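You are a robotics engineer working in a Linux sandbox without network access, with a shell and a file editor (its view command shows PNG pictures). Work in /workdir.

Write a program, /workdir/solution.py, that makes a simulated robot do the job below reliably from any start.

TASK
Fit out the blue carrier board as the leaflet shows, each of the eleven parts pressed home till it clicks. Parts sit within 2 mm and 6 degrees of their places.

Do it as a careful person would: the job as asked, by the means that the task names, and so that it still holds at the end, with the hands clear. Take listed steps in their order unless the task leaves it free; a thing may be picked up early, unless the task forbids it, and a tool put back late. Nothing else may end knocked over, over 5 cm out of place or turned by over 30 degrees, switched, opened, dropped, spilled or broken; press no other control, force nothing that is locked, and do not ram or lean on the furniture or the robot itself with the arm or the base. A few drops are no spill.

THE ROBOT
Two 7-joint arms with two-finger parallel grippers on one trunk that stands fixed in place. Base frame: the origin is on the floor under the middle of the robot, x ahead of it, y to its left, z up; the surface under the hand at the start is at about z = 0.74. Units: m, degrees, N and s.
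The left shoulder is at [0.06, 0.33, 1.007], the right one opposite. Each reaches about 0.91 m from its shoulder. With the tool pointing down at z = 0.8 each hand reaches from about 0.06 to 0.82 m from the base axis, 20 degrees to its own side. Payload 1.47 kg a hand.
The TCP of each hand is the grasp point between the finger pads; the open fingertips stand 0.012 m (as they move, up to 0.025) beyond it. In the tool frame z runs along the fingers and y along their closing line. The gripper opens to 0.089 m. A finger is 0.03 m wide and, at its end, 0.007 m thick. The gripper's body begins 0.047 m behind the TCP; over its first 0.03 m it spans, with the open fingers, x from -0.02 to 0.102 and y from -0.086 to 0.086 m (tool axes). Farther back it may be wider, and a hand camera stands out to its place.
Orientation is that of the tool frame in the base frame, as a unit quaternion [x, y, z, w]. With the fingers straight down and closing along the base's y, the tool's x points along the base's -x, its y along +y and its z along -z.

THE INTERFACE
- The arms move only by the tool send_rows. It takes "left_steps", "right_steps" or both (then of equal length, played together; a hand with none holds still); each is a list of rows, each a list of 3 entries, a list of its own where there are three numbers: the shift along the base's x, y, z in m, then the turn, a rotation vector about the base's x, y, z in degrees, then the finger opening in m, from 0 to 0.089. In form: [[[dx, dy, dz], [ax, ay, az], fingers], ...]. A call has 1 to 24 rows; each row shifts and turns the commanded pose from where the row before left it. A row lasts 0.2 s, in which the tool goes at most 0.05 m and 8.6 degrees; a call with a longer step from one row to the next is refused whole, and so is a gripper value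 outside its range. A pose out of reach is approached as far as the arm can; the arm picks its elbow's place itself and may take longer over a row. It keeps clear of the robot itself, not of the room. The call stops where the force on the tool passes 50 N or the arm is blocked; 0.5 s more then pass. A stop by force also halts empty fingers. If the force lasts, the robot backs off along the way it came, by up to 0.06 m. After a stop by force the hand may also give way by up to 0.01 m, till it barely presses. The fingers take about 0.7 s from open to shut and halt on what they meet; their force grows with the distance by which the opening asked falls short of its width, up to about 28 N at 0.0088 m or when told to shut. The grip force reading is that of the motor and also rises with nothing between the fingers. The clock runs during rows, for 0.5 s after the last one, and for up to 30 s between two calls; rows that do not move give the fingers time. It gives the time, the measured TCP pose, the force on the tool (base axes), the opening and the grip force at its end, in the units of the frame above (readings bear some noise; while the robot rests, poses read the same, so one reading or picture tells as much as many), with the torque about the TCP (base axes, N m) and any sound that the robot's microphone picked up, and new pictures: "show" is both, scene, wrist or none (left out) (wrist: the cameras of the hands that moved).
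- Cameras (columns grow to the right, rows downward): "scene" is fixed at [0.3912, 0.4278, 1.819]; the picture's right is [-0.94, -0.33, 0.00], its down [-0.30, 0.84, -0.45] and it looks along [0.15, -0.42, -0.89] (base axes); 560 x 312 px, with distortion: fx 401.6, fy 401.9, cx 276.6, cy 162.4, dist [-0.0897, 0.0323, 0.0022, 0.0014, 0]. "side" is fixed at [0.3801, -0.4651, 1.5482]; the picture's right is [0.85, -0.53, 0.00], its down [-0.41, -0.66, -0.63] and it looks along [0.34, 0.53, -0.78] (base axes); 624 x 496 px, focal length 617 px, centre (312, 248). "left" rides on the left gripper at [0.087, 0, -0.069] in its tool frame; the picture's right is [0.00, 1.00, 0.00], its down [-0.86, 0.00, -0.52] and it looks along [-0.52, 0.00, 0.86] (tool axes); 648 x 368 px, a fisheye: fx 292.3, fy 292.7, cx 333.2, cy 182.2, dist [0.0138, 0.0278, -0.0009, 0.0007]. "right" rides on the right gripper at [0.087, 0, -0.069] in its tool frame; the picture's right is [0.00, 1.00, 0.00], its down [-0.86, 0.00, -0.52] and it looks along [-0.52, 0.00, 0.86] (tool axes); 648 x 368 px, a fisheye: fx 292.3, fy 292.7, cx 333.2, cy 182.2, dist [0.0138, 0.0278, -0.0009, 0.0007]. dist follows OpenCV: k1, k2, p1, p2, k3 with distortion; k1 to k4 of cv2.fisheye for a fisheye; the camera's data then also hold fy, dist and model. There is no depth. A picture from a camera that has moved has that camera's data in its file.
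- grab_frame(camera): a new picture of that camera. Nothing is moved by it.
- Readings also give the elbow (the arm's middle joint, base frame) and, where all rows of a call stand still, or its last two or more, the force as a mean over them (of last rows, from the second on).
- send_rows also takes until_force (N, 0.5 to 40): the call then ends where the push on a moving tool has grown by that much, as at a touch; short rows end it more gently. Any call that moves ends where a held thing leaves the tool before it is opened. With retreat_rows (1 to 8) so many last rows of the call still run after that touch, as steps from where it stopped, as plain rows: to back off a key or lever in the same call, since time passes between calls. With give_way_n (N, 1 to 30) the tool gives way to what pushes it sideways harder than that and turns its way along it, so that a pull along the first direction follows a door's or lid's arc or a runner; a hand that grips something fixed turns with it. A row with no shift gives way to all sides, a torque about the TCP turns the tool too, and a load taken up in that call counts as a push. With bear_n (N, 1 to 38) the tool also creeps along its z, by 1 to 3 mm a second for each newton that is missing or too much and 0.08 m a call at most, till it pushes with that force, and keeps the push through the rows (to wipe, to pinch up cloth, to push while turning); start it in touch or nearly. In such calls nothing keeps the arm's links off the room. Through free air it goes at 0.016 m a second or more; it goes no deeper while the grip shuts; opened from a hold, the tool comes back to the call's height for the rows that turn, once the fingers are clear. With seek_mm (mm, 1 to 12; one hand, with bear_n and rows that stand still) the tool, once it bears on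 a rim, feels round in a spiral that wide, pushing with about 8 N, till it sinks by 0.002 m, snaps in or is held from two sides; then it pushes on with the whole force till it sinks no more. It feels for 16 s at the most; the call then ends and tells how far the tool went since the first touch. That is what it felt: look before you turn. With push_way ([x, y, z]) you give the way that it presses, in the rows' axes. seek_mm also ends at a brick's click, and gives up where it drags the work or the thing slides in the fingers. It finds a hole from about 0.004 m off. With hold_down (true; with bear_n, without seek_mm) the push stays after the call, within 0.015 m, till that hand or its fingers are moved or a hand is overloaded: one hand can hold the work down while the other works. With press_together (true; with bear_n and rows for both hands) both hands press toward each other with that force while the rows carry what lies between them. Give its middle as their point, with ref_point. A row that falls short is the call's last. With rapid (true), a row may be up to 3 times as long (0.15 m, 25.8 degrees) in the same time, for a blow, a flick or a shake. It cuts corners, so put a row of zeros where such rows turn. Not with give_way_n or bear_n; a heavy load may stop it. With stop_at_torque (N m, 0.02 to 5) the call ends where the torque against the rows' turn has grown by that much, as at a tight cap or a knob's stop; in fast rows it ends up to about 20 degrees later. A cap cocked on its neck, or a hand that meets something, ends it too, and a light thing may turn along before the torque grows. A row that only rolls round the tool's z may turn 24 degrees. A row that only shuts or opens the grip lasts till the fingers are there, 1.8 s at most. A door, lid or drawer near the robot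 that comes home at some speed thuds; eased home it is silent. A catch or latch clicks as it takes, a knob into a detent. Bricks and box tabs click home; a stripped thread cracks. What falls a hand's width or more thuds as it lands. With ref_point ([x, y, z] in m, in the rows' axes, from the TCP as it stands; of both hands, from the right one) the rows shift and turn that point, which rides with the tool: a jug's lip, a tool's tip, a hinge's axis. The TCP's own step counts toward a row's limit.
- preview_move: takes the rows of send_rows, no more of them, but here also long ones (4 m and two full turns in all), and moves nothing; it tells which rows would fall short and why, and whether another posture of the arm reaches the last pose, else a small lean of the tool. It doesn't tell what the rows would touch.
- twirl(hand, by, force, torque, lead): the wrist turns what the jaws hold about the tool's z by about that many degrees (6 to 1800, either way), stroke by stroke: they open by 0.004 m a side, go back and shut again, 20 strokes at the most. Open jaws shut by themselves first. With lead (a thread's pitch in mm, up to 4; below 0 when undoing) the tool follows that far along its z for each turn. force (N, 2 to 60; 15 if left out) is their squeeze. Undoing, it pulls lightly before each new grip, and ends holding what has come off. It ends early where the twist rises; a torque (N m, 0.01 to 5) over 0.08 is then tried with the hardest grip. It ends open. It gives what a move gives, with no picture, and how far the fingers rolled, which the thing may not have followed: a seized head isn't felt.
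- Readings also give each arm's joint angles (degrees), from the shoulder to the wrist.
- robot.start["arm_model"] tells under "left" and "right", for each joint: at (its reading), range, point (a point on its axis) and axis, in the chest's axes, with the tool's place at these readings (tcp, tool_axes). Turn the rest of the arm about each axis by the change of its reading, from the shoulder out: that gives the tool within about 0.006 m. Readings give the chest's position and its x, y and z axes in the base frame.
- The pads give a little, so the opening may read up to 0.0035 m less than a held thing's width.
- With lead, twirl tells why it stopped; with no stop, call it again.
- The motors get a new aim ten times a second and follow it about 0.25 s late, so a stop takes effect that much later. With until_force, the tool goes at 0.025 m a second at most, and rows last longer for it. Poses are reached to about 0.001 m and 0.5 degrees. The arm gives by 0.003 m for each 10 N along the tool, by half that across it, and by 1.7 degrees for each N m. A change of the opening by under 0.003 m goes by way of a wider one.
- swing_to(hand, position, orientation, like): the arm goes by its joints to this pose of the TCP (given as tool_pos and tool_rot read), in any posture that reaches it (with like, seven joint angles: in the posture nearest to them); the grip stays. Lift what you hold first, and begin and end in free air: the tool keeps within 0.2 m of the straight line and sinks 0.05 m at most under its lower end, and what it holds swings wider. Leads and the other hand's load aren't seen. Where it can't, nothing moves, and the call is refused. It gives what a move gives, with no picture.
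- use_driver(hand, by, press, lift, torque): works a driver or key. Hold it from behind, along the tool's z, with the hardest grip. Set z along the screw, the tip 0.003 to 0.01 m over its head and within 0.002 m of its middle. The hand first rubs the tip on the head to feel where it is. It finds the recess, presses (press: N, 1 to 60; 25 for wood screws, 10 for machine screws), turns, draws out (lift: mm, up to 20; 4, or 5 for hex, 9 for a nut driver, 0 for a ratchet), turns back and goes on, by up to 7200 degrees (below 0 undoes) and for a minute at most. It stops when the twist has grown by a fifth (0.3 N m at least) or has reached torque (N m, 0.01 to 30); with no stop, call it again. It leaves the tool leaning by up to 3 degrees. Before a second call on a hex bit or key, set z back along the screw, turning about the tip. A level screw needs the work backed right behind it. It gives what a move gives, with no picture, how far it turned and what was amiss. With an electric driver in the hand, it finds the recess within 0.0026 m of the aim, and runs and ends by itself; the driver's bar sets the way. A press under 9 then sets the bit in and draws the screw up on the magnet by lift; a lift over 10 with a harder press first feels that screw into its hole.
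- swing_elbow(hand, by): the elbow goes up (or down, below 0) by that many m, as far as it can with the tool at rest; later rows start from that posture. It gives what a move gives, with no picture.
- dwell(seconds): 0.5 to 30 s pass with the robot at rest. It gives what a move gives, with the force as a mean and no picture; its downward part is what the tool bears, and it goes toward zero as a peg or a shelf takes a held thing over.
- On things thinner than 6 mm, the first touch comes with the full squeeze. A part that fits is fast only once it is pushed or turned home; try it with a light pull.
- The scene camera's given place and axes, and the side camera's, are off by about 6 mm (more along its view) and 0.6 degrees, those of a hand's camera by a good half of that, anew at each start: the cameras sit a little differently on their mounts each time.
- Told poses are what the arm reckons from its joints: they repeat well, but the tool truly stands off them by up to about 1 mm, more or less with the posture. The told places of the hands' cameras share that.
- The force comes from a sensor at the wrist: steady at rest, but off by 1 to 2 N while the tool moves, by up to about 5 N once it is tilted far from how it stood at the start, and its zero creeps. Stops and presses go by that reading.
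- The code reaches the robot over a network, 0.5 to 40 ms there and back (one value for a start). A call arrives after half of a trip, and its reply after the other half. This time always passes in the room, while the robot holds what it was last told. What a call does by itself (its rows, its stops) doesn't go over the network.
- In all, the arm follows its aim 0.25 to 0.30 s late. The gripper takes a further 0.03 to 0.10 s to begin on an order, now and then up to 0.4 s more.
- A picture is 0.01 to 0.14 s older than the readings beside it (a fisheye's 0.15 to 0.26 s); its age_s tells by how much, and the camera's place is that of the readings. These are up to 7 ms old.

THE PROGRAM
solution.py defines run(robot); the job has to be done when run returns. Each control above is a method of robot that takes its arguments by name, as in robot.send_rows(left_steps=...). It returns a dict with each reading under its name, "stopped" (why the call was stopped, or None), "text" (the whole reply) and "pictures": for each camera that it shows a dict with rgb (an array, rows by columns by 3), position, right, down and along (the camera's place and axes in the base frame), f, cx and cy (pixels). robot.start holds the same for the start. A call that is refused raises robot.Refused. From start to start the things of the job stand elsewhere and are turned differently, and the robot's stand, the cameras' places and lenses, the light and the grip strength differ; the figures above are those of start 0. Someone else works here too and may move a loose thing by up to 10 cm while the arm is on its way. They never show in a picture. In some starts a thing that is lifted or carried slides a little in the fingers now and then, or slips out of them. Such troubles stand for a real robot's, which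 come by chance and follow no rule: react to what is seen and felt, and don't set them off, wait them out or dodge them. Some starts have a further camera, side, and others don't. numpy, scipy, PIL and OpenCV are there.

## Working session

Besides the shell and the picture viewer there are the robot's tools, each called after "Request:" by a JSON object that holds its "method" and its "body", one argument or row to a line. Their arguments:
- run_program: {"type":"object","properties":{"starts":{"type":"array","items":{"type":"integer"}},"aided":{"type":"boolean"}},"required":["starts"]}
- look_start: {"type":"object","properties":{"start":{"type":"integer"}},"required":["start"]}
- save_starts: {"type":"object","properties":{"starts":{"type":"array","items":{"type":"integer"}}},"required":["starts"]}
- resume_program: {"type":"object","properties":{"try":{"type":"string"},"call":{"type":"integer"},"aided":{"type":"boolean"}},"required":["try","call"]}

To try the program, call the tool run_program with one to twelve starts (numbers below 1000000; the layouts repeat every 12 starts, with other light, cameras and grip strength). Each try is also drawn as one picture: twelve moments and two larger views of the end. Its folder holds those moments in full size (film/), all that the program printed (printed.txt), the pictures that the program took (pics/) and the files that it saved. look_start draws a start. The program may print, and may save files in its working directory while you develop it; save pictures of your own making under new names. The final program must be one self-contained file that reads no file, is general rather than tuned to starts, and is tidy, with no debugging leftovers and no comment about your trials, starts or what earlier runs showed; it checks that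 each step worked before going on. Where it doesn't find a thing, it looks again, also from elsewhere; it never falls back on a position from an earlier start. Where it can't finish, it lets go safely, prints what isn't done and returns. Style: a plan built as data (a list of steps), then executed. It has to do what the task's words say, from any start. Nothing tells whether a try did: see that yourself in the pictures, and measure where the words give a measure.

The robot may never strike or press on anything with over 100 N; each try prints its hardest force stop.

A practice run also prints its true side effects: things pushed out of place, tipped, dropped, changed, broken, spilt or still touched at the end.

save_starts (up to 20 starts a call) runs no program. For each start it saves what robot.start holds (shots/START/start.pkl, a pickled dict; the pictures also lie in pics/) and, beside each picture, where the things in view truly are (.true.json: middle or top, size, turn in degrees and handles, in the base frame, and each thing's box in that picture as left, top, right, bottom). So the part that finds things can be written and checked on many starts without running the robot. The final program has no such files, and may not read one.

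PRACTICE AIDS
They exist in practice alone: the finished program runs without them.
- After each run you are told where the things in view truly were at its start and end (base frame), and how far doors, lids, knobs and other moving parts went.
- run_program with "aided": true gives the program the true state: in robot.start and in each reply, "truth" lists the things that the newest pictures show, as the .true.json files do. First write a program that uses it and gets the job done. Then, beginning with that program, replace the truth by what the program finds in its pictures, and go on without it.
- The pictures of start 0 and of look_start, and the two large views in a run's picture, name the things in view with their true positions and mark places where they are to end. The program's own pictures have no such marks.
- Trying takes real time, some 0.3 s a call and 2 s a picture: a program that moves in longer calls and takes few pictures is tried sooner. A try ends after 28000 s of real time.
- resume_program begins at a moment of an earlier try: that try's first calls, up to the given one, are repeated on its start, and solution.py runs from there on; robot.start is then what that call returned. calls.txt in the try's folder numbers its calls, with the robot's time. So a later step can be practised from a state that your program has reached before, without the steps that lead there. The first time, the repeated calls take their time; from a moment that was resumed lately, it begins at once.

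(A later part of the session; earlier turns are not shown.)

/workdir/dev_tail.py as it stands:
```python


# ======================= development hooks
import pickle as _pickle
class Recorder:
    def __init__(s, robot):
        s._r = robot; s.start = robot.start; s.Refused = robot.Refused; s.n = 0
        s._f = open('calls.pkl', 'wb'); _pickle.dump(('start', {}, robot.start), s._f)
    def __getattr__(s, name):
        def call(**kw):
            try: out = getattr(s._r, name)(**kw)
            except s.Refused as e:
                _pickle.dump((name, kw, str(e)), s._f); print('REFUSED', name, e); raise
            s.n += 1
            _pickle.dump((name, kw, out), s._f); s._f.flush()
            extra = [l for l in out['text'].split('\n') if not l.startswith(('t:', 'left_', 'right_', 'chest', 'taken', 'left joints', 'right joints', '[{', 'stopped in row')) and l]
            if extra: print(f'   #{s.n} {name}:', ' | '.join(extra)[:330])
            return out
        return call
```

```bash
cd /workdir; ls; wc -l src/*.py dev.py dev_tail.py
```

```text
__pycache__
ba0.pkl
ba0.py
build.sh
cal8.pkl
cal8b.pkl
cal_all.pkl
crops.py
d8.py
dev.py
dev_tail.py
exp1.py
exp2.py
exp_common.py
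exp_survey.py
fit1.py
g0.py
k8.py
lib0.py
p8.pkl
pics
runs
s0.py
shots
solution.py
src
start0
t_all.sh
t_cal.py
t_find.py
v
  182 src/10_geometry.py
   40 src/20_models.py
   66 src/25_parts.py
  234 src/30_vision.py
   91 src/35_search.py
  145 src/40_arm.py
  137 src/50_bench.py
  101 dev.py
   19 dev_tail.py
 1015 total
```

```bash
cd /workdir; cat src/10_geometry.py src/20_models.py src/25_parts.py
```

```text
"""Fits out the carrier board: finds the eleven parts, stands up those that lie, and presses each home."""
import itertools
from dataclasses import dataclass, field

import cv2
import numpy as np
from scipy import ndimage
from scipy.spatial.transform import Rotation

MM = 0.001
DEG = np.pi / 180
EX, EY, EZ = np.eye(3)


class Trouble(Exception):
    """A step did not work out as it should."""


# ---------------------------------------------------------------- poses (4 x 4 matrices)

def spin(axis, angle):
    """The matrix of a turn about a unit axis, in radians."""
    x, y, z = axis
    cross = np.array([[0, -z, y], [z, 0, -x], [-y, x, 0]])
    return np.eye(3) + np.sin(angle) * cross + (1 - np.cos(angle)) * cross @ cross


def pose(place=(0, 0, 0), axes=None):
    T = np.eye(4)
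    T[:3, 3] = place
    if axes is not None:
        T[:3, :3] = axes
    return T


def turned(axis, degrees):
    return pose(axes=spin(axis, degrees * DEG))


def inverse(T):
    return pose(-T[:3, :3].T @ T[:3, 3], T[:3, :3].T)


def carry(T, points):
    return points @ T[:3, :3].T + T[:3, 3]


def shifted(T, by):
    """The pose moved along the base axes."""
    return pose(T[:3, 3] + by, T[:3, :3])


def twist(v):
    """The pose given by a shift and a rotation vector."""
    angle = np.linalg.norm(v[3:])
    return pose(v[:3], spin(v[3:] / angle, angle) if angle > 1e-12 else None)


def nudged(T, v):
    """The pose shifted and turned about its own origin, along the outer axes."""
    return pose(T[:3, 3] + v[:3], twist(v)[:3, :3] @ T[:3, :3])


def difference(A, B):
    """The shift and rotation vector that nudge pose A into pose B."""
    return np.r_[B[:3, 3] - A[:3, 3], Rotation.from_matrix(B[:3, :3] @ A[:3, :3].T).as_rotvec()]


def gap(A, B):
    """How far two poses are apart, in m and degrees."""
    v = difference(A, B)
    return np.linalg.norm(v[:3]), np.linalg.norm(v[3:]) / DEG


def unit(v):
    return v / (np.linalg.norm(v, axis=-1, keepdims=True) + 1e-12)


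def spread(shift_mm, turn_deg):
    """Standard deviations of a pose."""
    return np.r_[np.ones(3) * shift_mm * MM, np.ones(3) * turn_deg * DEG]


# ---------------------------------------------------------------- shapes

COLOURS = {
    "table": (190, 190, 190), "pcb": (60, 90, 150), "black": (45, 43, 42), "chip": (75, 72, 68),
    "cream": (235, 228, 200), "white": (235, 235, 235), "steel": (165, 165, 168), "mirror": (190, 190, 190),
    "red": (175, 45, 40), "yellow": (205, 165, 40), "green": (55, 130, 65), "orange": (215, 100, 40),
    "blue": (55, 110, 195), "purple": (130, 65, 155), "grey": (150, 148, 150), "gold": (190, 150, 60),
    "copper": (160, 85, 45), "wood": (215, 165, 105), "card": (45, 105, 55), "fins": (50, 80, 130),
    "finger": (35, 34, 33), "unknown": (128, 128, 128),
}
PAINT = {name: index for index, name in enumerate(COLOURS)}
SHADES = np.log((np.array(list(COLOURS.values())) + 12) / 202.0)


def box(x, y, z, colour):
    """A box in mm; x and y are each a (from, to) pair or a width about zero."""
    x, y = [(-a / 2, a / 2) if np.isscalar(a) else a for a in (x, y)]
    return (x[0], y[0], z[0]), (x[1], y[1], z[1]), colour


def about(middle, width):
    return middle - width / 2, middle + width / 2


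class Shape:
    """Coloured boxes, with sample points on their edges and faces."""

    def __init__(self, boxes, step=1.5):
        self.low = np.array([b[0] for b in boxes]) * MM
        self.high = np.array([b[1] for b in boxes]) * MM
        self.paint = np.array([PAINT[b[2]] for b in boxes])
        self.bounds = np.array([self.low.min(0), self.high.max(0)])
        self.middle = self.bounds.mean(0)
        self.corners = np.array([c for a, b in zip(self.low, self.high) for c in itertools.product(*zip(a, b))])
        if step:
            self.edges, self.ways = self._sample_edges(step * MM)
            self.faces = self._sample_faces(2 * step * MM)

    @staticmethod
    def _ticks(a, b, step):
        count = max(1, round((b - a) / step))
        return a + (np.arange(count) + 0.5) * (b - a) / count

    def _sample_edges(self, step):
        points, ways = [], []
        for low, high in zip(self.low, self.high):
            for axis in np.flatnonzero(high - low > step):
                spans = list(zip(low, high))
                spans[axis] = self._ticks(low[axis], high[axis], step)
                new = list(itertools.product(*spans))
                points += new
                ways += [np.eye(3)[axis]] * len(new)
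        return np.array(points), np.array(ways)

    def _sample_faces(self, step):
        points = []
        for low, high in zip(self.low, self.high):
            for axis in range(3):
                spans = [self._ticks(a, b, step) for a, b in zip(low, high)]
                spans[axis] = (low[axis], high[axis])
                points += itertools.product(*spans)
        return np.array(points)

    def hit(self, eye, rays):
        """Distance, paint and face axis where unit rays first meet the shape."""
        scale = 1 / np.where(np.abs(rays) < 1e-9, 1e-9, rays)
        entry, near, far = [], -np.inf, np.inf
        for axis in range(3):
            a = np.outer(scale[:, axis], self.low[:, axis] - eye[axis])
            b = np.outer(scale[:, axis], self.high[:, axis] - eye[axis])
            entry.append(np.minimum(a, b))
            near, far = np.maximum(near, entry[-1]), np.minimum(far, np.maximum(a, b))
        near[(near > far) | (near < 0)] = np.inf
        rows, first = np.arange(len(rays)), near.argmin(1)
        return near[rows, first], self.paint[first], np.argmax([e[rows, first] for e in entry], 0)

    def clearance(self, points):
        """The distance of each point from the shape; below zero inside it."""
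        out = np.maximum(self.low - points[:, None], points[:, None] - self.high)
        return (np.linalg.norm(np.maximum(out, 0), axis=2) + np.minimum(out.max(2), 0)).min(1)


def trace(scene, eye, points):
    """Distance, paint and a face tag of what is seen toward each point; a scene lists (shape, pose)."""
    rays = unit(points - eye)
    depth = np.full(len(rays), np.inf)
    paint, tag = np.full(len(rays), PAINT["table"]), np.full(len(rays), -1)
    for index, (shape, T) in enumerate(scene):
        to_middle = carry(T, shape.middle) - eye
        radius = np.linalg.norm(shape.bounds[1] - shape.middle)
        near = np.flatnonzero(to_middle @ to_middle - (rays @ to_middle) ** 2 < radius ** 2)
        if len(near):
            distance, colour, axis = shape.hit(carry(inverse(T), eye), rays[near] @ T[:3, :3])
            first = distance < depth[near]
            near = near[first]
            depth[near], paint[near], tag[near] = distance[first], colour[first], (index * 3 + axis)[first]
    return depth, paint, tag


# ---------------------------------------------------------------- the hand

CAMERA = pose((0.087, 0, -0.069), np.array([[0, 1, 0], [-0.8562, 0, -0.5166], [-0.5166, 0, 0.8562]]).T)
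DOWN = np.diag([-1.0, 1.0, -1.0])


def tip_length(opening):
    """How far the fingertips stand beyond the TCP; they swing on an arc."""
    return np.sqrt(0.0544 ** 2 - (opening / 2 - 0.009) ** 2) - 0.029


def finger_boxes(opening):
    tip, half = tip_length(opening) / MM, opening / 2 / MM
    boxes = []
    for sign in (-1, 1):
        def span(a, b):
            return sorted((sign * (half + a), sign * (half + b)))
        boxes += [box(28.4, span(0, 1.5), (tip - 37.6, tip), "finger"),
                  box(30, span(1.5, 7.7), (tip - 38, tip), "finger"),
                  box(19, span(7.7, 12.8), (tip - 38, tip - 8), "finger"),
                  box(32, span(1, 20), (tip - 56, tip - 37), "unknown"),
                  box(32, span(-8, 42), (tip - 80, tip - 49), "unknown")]
    return boxes


def board_boxes():
    boxes = [box(229, 171, (-1.6, 0), "pcb")]
    for y in (60, 20, -20, -60):
        boxes += [box(about(70, 72), about(y, 9.4), (0, 9), "black"), box(about(-8, 12.4), about(y, 12.4), (0, 0.05), "chip")]
    boxes += [box(about(-84, 45.2), about(60, 9.8), (0, 9.5), "cream"), box(about(-92, 24), about(20, 17), (0, 10.3), "black"),
              box(about(-92, 21.8), about(-20, 8), (0, 10.3), "black"), box(about(-92, 21.8), about(-60, 8), (0, 10.3), "black"),
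              box(about(-47, 23.2), about(-20, 8.6), (0, 8.4), "cream"), box(about(-47, 13.7), about(-60, 7.4), (0, 9.4), "steel"),
              box(about(-50, 23.8), about(26, 23.8), (0, 1.5), "mirror"),
              box((-67.5, -65.2), about(26, 35), (0, 3.5), "black"), box((-34.8, -32.5), about(26, 35), (0, 3.5), "black"),
              box(about(-50, 35), (8.5, 10.8), (0, 3.5), "black"), box(about(-50, 35), (41.2, 43.5), (0, 3.5), "black"),
              box(229, (85.5, 91.4), (-20, 0.2), "steel"), box(229, (-91.4, -85.5), (-20, 0.2), "steel"),
              box(229, (91, 103), (-20, -18), "steel"), box(229, (-103, -91), (-20, -18), "steel")]
    return boxes


# ---------------------------------------------------------------- the parts
# Each is drawn as it sits on the board: the origin is in the middle of its shoulder, and its contacts point down.

def module_boxes(colour):
    return ([box(66, 8.2, (0, 35.3), colour), box((-32.3, -23.8), 8.2, (35.3, 40), "white"),
             box((-31, -14.5), 1.6, (-7, 0), "gold"), box((-11.5, 31), 1.6, (-7, 0), "gold")]
            + [box(about(31.25 - 6.23 * k, 3.3), 8.2, (35.3, 40), colour) for k in range(9)])


def fuse_boxes(colour):
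    return [box(18.3, 5, (0, 12.5), colour), box(19.2, 6, (12.5, 15), colour),
            box((-7.4, -1.9), 1.4, (-6.7, 0), "mirror"), box((1.9, 7.4), 1.4, (-6.7, 0), "mirror")]


def cooler_boxes():
    return [box(30, 30, (0, 3), "copper")] + [box(about(3.57 * k, 1.4), 30, (3, 18), "copper") for k in range(-4, 5)]


def relay_boxes():
    return [box(23, 16, (0, 26), "grey"), box((-8.2, -1.8), 1.6, (-7, 0), "gold"), box((4.4, 8.1), 1.6, (-7, 0), "gold")]


def power_boxes():
    return [box(42, 1.6, (3, 30), "card"), box(42, 9, (0, 4), "chip"), box(40, (0.8, 5), (4, 29.5), "mirror"),
            box((-17.5, 5.5), 1.6, (-7, 0), "gold"), box((9.5, 17.5), 1.6, (-7, 0), "gold"),
            box((3.5, 18.5), (-6.5, -0.8), (9, 25), "grey")] + [box(about(x, 4.2), (-5, -0.8), (4, 26), "fins") for x in (-17, -10, -3)]


def clock_boxes():
    return [box(26, 1.6, (0, 28), "card"), box(23, (0.8, 3), (2, 27), "black"), box(20, (-3.8, -0.8), (6, 26), "mirror"),
            box((-8, 1.5), 1.6, (-6, 0), "gold"), box((3.5, 8), 1.6, (-6, 0), "gold")]


def radio_boxes():
    return [box(16, 8, (0, 32), "purple"), box(8, 2.4, (-7, 0), "mirror")]


@dataclass(eq=False)
class Part:
    """A part, its seat on the board, and how far above its shoulder the fingertips end when they fit it."""
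    name: str
    shape: Shape
    seat: np.ndarray
    tips: float
    slotted: bool = False
    reversible: bool = False
    pose: np.ndarray = None
    home: bool = False


def make_parts():
    def part(name, boxes, seat, tips, yaw=0, **kind):
        return Part(name, Shape(boxes, 1.0), pose(np.array(seat) * MM) @ turned(EZ, yaw), tips * MM, **kind)

    parts = [part(f"{colour} module", module_boxes(colour), (70, y, 9.1), 20, slotted=True)
             for colour, y in (("red", 60), ("yellow", 20), ("green", -20), ("orange", -60))]
    parts += [part("cooler", cooler_boxes(), (-50, 26, 1.5), 7, reversible=True),
              part("radio", radio_boxes(), (-47, -60, 9.4), 15, slotted=True),
              part("clock", clock_boxes(), (-47, -20, 8.4), 11, slotted=True),
              part("relay", relay_boxes(), (-92, 20, 10.2), 13),
              part("power module", power_boxes(), (-84, 60, 9.3), 14),
              part("blue fuse", fuse_boxes("blue"), (-92, -60, 10.2), 7.5, reversible=True),
              part("red fuse", fuse_boxes("red"), (-92, -20, 10.2), 7.5, reversible=True)]
    return {p.name: p for p in parts}
```

```bash
cd /workdir; cat src/30_vision.py src/35_search.py
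```

```text
# ---------------------------------------------------------------- pictures

@dataclass
class Lens:
    """How a hand camera sits on its mount, and how its arm's reckoning sits in the common frame."""
    mount: np.ndarray = field(default_factory=lambda: np.zeros(6))
    frame: np.ndarray = field(default_factory=pose)


class View:
    """A picture from a hand camera, with the pose of the camera and the gripper in front of it."""

    def __init__(self, picture, opening, lens):
        u, _, v = np.linalg.svd(np.column_stack([picture["right"], picture["down"], picture["along"]]))
        self.told = pose(picture["position"], u @ v)
        self.opening, self.lens, self.offset = opening, lens, np.zeros(6)
        self.fingers, self.others = Shape(finger_boxes(opening), 0), []
        self.focal = np.array([picture["f"], picture["fy"]])
        self.centre = np.array([picture["cx"], picture["cy"]])
        self.bend = np.array(picture["dist"])
        self.image = cv2.GaussianBlur(picture["rgb"].astype(np.float32), (0, 0), 0.6)
        self.white = self._table_colour()

    def _table_colour(self):
        """The commonest pale colour in the picture."""
        pixels = self.image[::3, ::3].reshape(-1, 3)
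        pixels = pixels[(pixels.max(1) < 250) & (pixels.min(1) > 50)]
        hue = np.log(pixels[:, [0, 2]] / pixels[:, 1:2])
        count, a, b = np.histogram2d(*hue.T, bins=35, range=[(-0.25, 0.4), (-0.4, 0.25)])
        i, j = np.unravel_index(ndimage.gaussian_filter(count, 1).argmax(), count.shape)
        return np.median(pixels[np.abs(hue - [a[i:i + 2].mean(), b[j:j + 2].mean()]).max(1) < 0.05], 0)

    @property
    def tool(self):
        return self.lens.frame @ nudged(self.told, self.offset) @ inverse(CAMERA)

    @property
    def camera(self):
        return self.tool @ CAMERA @ twist(self.lens.mount)

    @property
    def scene(self):
        """What of the robot stands in this view."""
        return [(self.fingers, self.tool)] + self.others

    @property
    def eye(self):
        return self.camera[:3, 3]

    def _distorted(self, angle):
        return angle * np.polyval(np.r_[self.bend[::-1], 1], angle ** 2)

    def pixels(self, local):
        """The pixels of points given in the camera's own axes."""
        across = np.hypot(local[..., 0], local[..., 1]) + 1e-12
        scale = self._distorted(np.arctan2(across, local[..., 2])) / across
        return local[..., :2] * scale[..., None] * self.focal + self.centre

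    def project(self, points):
        return self.pixels(carry(inverse(self.camera), points))

    def rays(self, pixels):
        flat = (pixels - self.centre) / self.focal
        radius, angles = np.linalg.norm(flat, axis=-1, keepdims=True), np.linspace(0, 1.5, 300)
        angle = np.interp(radius, self._distorted(angles), angles)
        return np.concatenate([unit(flat) * np.sin(angle), np.cos(angle)], -1) @ self.camera[:3, :3].T

    def free_range(self, scene):
        """How far each pixel sees before it meets something of the scene; zero where it sees nothing."""
        rows, columns = self.image.shape[:2]
        pixels = np.dstack(np.meshgrid(np.arange(1.5, columns, 4), np.arange(1.5, rows, 4)))
        depth = trace(scene, self.eye, self.eye + self.rays(pixels).reshape(-1, 3))[0].reshape(pixels.shape[:2])
        depth = (depth.clip(0, 9) * self.inside(pixels, 2)).astype(np.float32)
        return cv2.resize(cv2.erode(depth, np.ones((3, 3))), (columns, rows), interpolation=cv2.INTER_NEAREST)

    def inside(self, pixels, margin=3):
        size = np.array(self.image.shape[1::-1])
        return (((pixels > margin) & (pixels < size - 1 - margin)).all(-1)
                & (np.linalg.norm(pixels - self.centre, axis=-1) < 325 - margin))

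    def sample(self, pixels):
        """The colours at a two-dimensional array of pixels."""
        pixels = pixels.astype(np.float32)
        return cv2.remap(self.image, pixels[..., 0], pixels[..., 1], cv2.INTER_CUBIC, borderMode=cv2.BORDER_REPLICATE)

    def shades(self, colours):
        """Colours as logarithms against the table's."""
        return np.log((np.maximum(colours, 0) * (190 / self.white) + 12) / 202)


def visible_edges(shape, T, eye, scene, keep):
    """Which of these edge points show from the eye, with a step across each and the paints on its two sides."""
    scene, points = [(shape, T)] + scene, carry(T, shape.edges)
    distance = np.linalg.norm(points - eye, axis=1)
    keep = keep[trace(scene, eye, points[keep])[0] > distance[keep] - 0.1 * MM]
    across = np.cross(unit(points[keep] - eye), shape.ways[keep] @ T[:3, :3].T)
    side = unit(across) * distance[keep, None] * 0.0024
    _, paint_a, tag_a = trace(scene, eye, points[keep] + side)
    _, paint_b, tag_b = trace(scene, eye, points[keep] - side)
    real = (((paint_a != paint_b) | (tag_a != tag_b)) & (np.linalg.norm(across, axis=1) > 0.25)
            & (paint_a != PAINT["unknown"]) & (paint_b != PAINT["unknown"]))
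    return keep[real], side[real] @ T[:3, :3], np.column_stack([paint_a, paint_b])[real]


def visible_faces(shape, T, eye, scene):
    """The points on the shape's faces that show from the eye, and their paints."""
    points = carry(T, shape.faces)
    depth, paint, _ = trace([(shape, T)] + scene, eye, points)
    seen = np.abs(depth - np.linalg.norm(points - eye, axis=1)) < 0.1 * MM
    return points[seen], paint[seen]


def likeness(shades, paint):
    """How well colours agree with a paint, from 0 to 1, whatever the light on it."""
    def tint(c):
        return c - c.mean(-1, keepdims=True)

    seen, own = tint(shades), tint(SHADES[paint])
    strength = ((seen * own).sum(-1) / ((own * own).sum(-1) + 1e-6)).clip(0.45, 1.4)[..., None]
    tolerance = 0.16 + 0.2 * np.linalg.norm(own * strength, axis=-1)
    too_light = (shades.mean(-1) - SHADES[paint].mean(-1) - 0.7).clip(0)
    return np.exp(-((seen - own * strength) ** 2).sum(-1) / tolerance ** 2 - (too_light / 0.4) ** 2)


class Outline:
    """The edges of a shape that a view should show, and the picture's edges next to them."""

    def __init__(self, view, shape, T, scene):
        self.view = view
        in_picture = view.inside(view.project(carry(T, shape.edges)))
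        keep, self.sides, self.paints = visible_edges(shape, T, view.eye, scene, np.flatnonzero(in_picture))
        self.points, self.ways = shape.edges[keep], shape.ways[keep]
        self.crease = self.paints[:, 0] == self.paints[:, 1]
        step = SHADES[self.paints[:, 0]] - SHADES[self.paints[:, 1]]
        shading = np.where((self.paints == PAINT["mirror"]).any(1), 1.5, 0.55)[:, None]
        self.contrasts = unit(np.array([step + shading, step - shading]))

    def place(self, local):
        """Pixels, tangents and normals of the edge points, given the shape's pose in the camera."""
        at = self.view.pixels(carry(local, self.points))
        along = unit(self.view.pixels(carry(local, self.points + self.ways * 0.1 * MM)) - at)
        side = self.view.pixels(carry(local, self.points + self.sides)) - at
        return at, along, unit(side - along * (side * along).sum(1, keepdims=True))

    def measure(self, local, reach):
        """Looks along each normal for the best edge of the right colours within reach pixels."""
        at, along, self.normals = self.place(local)
        steps = np.arange(-reach - 1.5, reach + 1.6, 0.5)
        line = at[:, None] + steps[:, None] * self.normals[:, None]
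        colours = np.mean([self.view.sample(line + k * along[:, None]) for k in (-1.5, -0.5, 0.5, 1.5)], 0)
        slope = (colours[:, 4:] - colours[:, :-4]) / self.view.white
        strength = np.einsum("nsc,knc->kns", slope, self.contrasts).max(0).clip(0)
        level = (colours[:, 4:] + colours[:, :-4]).mean(2) / self.view.white.mean() / 2
        relative = strength / (level.clip(0) + 0.15)
        steps = steps[3:-3]
        peak = (strength[:, 1:-1] >= strength[:, :-2]) & (strength[:, 1:-1] > strength[:, 2:])
        merit = peak * relative[:, 1:-1] / (relative[:, 1:-1] + 0.3) * np.exp(-(steps / reach) ** 2)
        rows, best = np.arange(len(at)), merit.argmax(1)
        a, b, c = (strength[rows, best + k] for k in range(3))
        offset = steps[best] + (0.25 * (a - c) / np.minimum(a - 2 * b + c, -1e-9)).clip(-0.25, 0.25)
        self.found = at + offset[:, None] * self.normals
        sharp = (peak[rows, best] * relative[rows, best + 1]) ** 2
        self.weights = sharp / (sharp + 0.12 ** 2) * np.where(self.crease, 0.4, 1.0)

    def misfit(self, local):
        return ((self.view.pixels(carry(local, self.points)) - self.found) * self.normals).sum(1)

    def support(self, local):
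        """How many of the edge points lie on an edge in the picture, and how many should."""
        if not len(self.points):
            return np.zeros(2)
        self.measure(local, 2.0)
        return np.array([self.weights @ np.exp(-(self.misfit(local) / 0.9) ** 2),
                         np.where(self.crease, 0.4, 1.0).sum()])


def adjust(outlines, locate, values, deviations, reaches):
    """Fits parameters, with a prior about zero, so that the outlines lie on the pictures' edges.

    locate(values) gives, for each outline, the pose of its shape in its camera.
    """
    values = values.copy()
    for reach in reaches:
        poses = locate(values)
        used = [i for i, outline in enumerate(outlines) if len(outline.points) > 3]
        if not used:
            break
        for i in used:
            outlines[i].measure(poses[i], reach)

        def misfits(at):
            return np.concatenate([outlines[i].misfit(at[i]) for i in used])

        errors = misfits(poses)
        slopes = np.column_stack([(misfits(locate(values + 1e-6 * e)) - errors) / 1e-6 for e in np.eye(len(values))])
        trust = np.concatenate([outlines[i].weights * min(1.0, 150 / len(outlines[i].points)) for i in used])
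        change = np.zeros(len(values))
        for _ in range(4):
            weights = trust / (1 + ((errors + slopes @ change) / (0.2 + 0.2 * reach)) ** 2) / (0.6 + 0.2 * reach) ** 2
            normal = slopes.T @ (slopes * weights[:, None]) + np.diag(deviations ** -2.0)
            change = -np.linalg.solve(normal, slopes.T @ (weights * errors) + values / deviations ** 2)
        values += change
    return values


def fit(views, shape, T, scene, deviations, reaches=(5, 3, 2, 1.5)):
    """The pose near T at which a shape agrees best with the views, and how well it agrees there."""
    cameras, values = [inverse(view.camera) for view in views], np.zeros(6)
    for stage in (reaches[:-1], reaches[-2:]):
        outlines = [Outline(view, shape, nudged(T, values), view.scene + scene) for view in views]
        values = adjust(outlines, lambda v: [camera @ nudged(T, v) for camera in cameras], values, deviations, stage)
    T = nudged(T, values)
    found, due = sum(outline.support(camera @ T) for outline, camera in zip(outlines, cameras))
    tints = []
    for view in views:
        points, paint = visible_faces(shape, T, view.eye, view.scene + scene)
        pixels = view.project(points)
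        seen = view.inside(pixels)
        if seen.any():
            tints += list(likeness(view.shades(view.sample(pixels[None, seen])[0]), paint[seen]))
    return Match(T, found / (due + 8), sum(tints) / (len(tints) + 1))


@dataclass
class Match:
    pose: np.ndarray
    edges: float
    colour: float

    @property
    def merit(self):
        return self.edges * self.colour


# ---------------------------------------------------------------- searching

class Chart:
    """Several views laid onto level planes: where they agree on edges and colours at each height."""

    def __init__(self, views, scene, centre, half, cell):
        self.cell, self.low = cell, np.asarray(centre[:2]) - half
        self.size = np.ceil(2 * np.asarray(half) * np.ones(2) / cell / 8).astype(int) * 8
        self.sources = [(view, view.shades(view.image).astype(np.float32), view.free_range(view.scene + scene))
                        for view in views]
        self.maps = {}

    def _lay(self, layer):
        rows, columns = self.size
        x, y = np.meshgrid(*(a + (np.arange(n // 8 + 2) * 8 - 4.5) * self.cell for a, n in zip(self.low, self.size)),
                           indexing="ij")
        points = np.dstack([x, y, np.full_like(x, layer * 2 * self.cell)])
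        total, weights = np.zeros((rows, columns, 5), np.float32), np.full((rows, columns, 1), 2, np.float32)
        for view, shades, free in self.sources:
            distance = np.linalg.norm(points - view.eye, axis=2)
            worth = ((view.eye[2] - points[..., 2]) / distance) ** 3 / distance ** 2
            u, v, distance, worth = (cv2.resize(a.astype(np.float32), None, fx=8, fy=8)[8:-8, 8:-8]
                                     for a in (*view.project(points).transpose(2, 0, 1), distance, worth))
            worth = (worth * (cv2.remap(free, u, v, cv2.INTER_NEAREST) > distance - 0.008))[..., None]
            laid = cv2.GaussianBlur(cv2.remap(shades, u, v, cv2.INTER_LINEAR, borderMode=cv2.BORDER_REPLICATE), (0, 0), 0.7)
            dx, dy = (cv2.Sobel(laid, -1, *order, scale=0.125) for order in ((0, 1), (1, 0)))
            xx, xy, yy = (cv2.transform(a * b, np.ones((1, 3)) / 3) for a, b in ((dx, dx), (dx, dy), (dy, dy)))
            energy = xx + yy + 0.04 ** 2
            total += cv2.merge([laid, (xx - yy) / energy, 2 * xy / energy]) * worth
            weights += worth
        total /= weights
        self.maps[layer, "shades"] = total[..., :3].astype(np.float16)
        for way in range(8):
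            edge = total[..., 3] * np.cos(way * np.pi / 4) + total[..., 4] * np.sin(way * np.pi / 4)
            self.maps[layer, way] = (edge * 60).astype(np.int8)

    def map(self, layer, channel):
        """Channels below 8 are edges by their direction; the others are paints."""
        if (layer, 0) not in self.maps:
            self._lay(layer)
        if (layer, channel) not in self.maps:
            shades = self.maps[layer, "shades"].astype(np.float32)
            self.maps[layer, channel] = (likeness(shades, channel - 8) * 40).astype(np.int8)
        return self.maps[layer, channel]

    @staticmethod
    def _pattern(shape, T):
        """What marks a shape from above: points on its edges with their directions, and points of its paints."""
        eye = carry(T, shape.middle) + [0.001, 0.002, 0.4]
        flat = np.flatnonzero(np.abs(shape.ways @ T[2, :3]) < 0.75)
        keep, _, paints = visible_edges(shape, T, eye, [], flat)
        if (paints[:, 0] != paints[:, 1]).any():
            keep = keep[(paints[:, 0] != paints[:, 1]) | (np.arange(len(keep)) % 3 == 0)]
        ways = shape.ways[keep] @ T[:3, :3].T
        faces, paint = visible_faces(shape, T, eye, [])
        a, b = (np.random.default_rng(0).permutation(len(v)) for v in (keep, faces))
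        a, b = np.resize(a, 70), np.resize(b, 35)
        return np.r_[carry(T, shape.edges[keep[a]]), faces[b]], np.arctan2(ways[a, 0], -ways[a, 1]), paint[b]

    def search(self, shape, stances, yaws, centre=None, half=0.0, count=6):
        """The likeliest poses of a shape; each stance is tried at every yaw and at every place (near the centre)."""
        rim = int(np.linalg.norm(shape.bounds[1] - shape.middle) / self.cell) + 2
        first, last = np.array([rim, rim]), self.size - rim
        if centre is not None:
            first = np.maximum(first, (centre[:2] - half - self.low) / self.cell).astype(int)
            last = np.minimum(last, (centre[:2] + half - self.low) / self.cell).astype(int)
        if (last <= first).any():
            return []
        found = []
        for stance in stances:
            stance = shifted(stance, -carry(stance, shape.middle) * [1, 1, 0])
            points, normals, paints = self._pattern(shape, stance)
            layers = np.rint(points[:, 2] / (2 * self.cell)).astype(int).tolist()
            best, which = np.zeros(last - first, np.int16), np.zeros(last - first, np.int16)
            for yaw in yaws:
                cells = np.rint(carry(turned(EZ, yaw), points)[:, :2] / self.cell).astype(int)
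                channels = np.r_[np.rint((normals + yaw * DEG) / (np.pi / 8)).astype(int) % 8, paints + 8].tolist()
                score = np.zeros_like(best)
                for layer, channel, (a, b), (c, d) in zip(layers, channels, (first + cells).tolist(), (last + cells).tolist()):
                    score += self.map(layer, channel)[a:c, b:d]
                which[score > best] = yaw
                np.maximum(best, score, out=best)
            peaks = np.argwhere(best == cv2.dilate(best, np.ones((5, 5))))
            for i, j in peaks[np.argsort(-best[tuple(peaks.T)])[:count]]:
                place = np.r_[self.low + (first + (i, j)) * self.cell, 0]
                found.append((best[i, j], shifted(turned(EZ, which[i, j]) @ stance, place)))
        found.sort(key=lambda entry: -entry[0])
        self.scores = [int(s) for s, _ in found[:count]]
        return [T for _, T in found[:count]]
```

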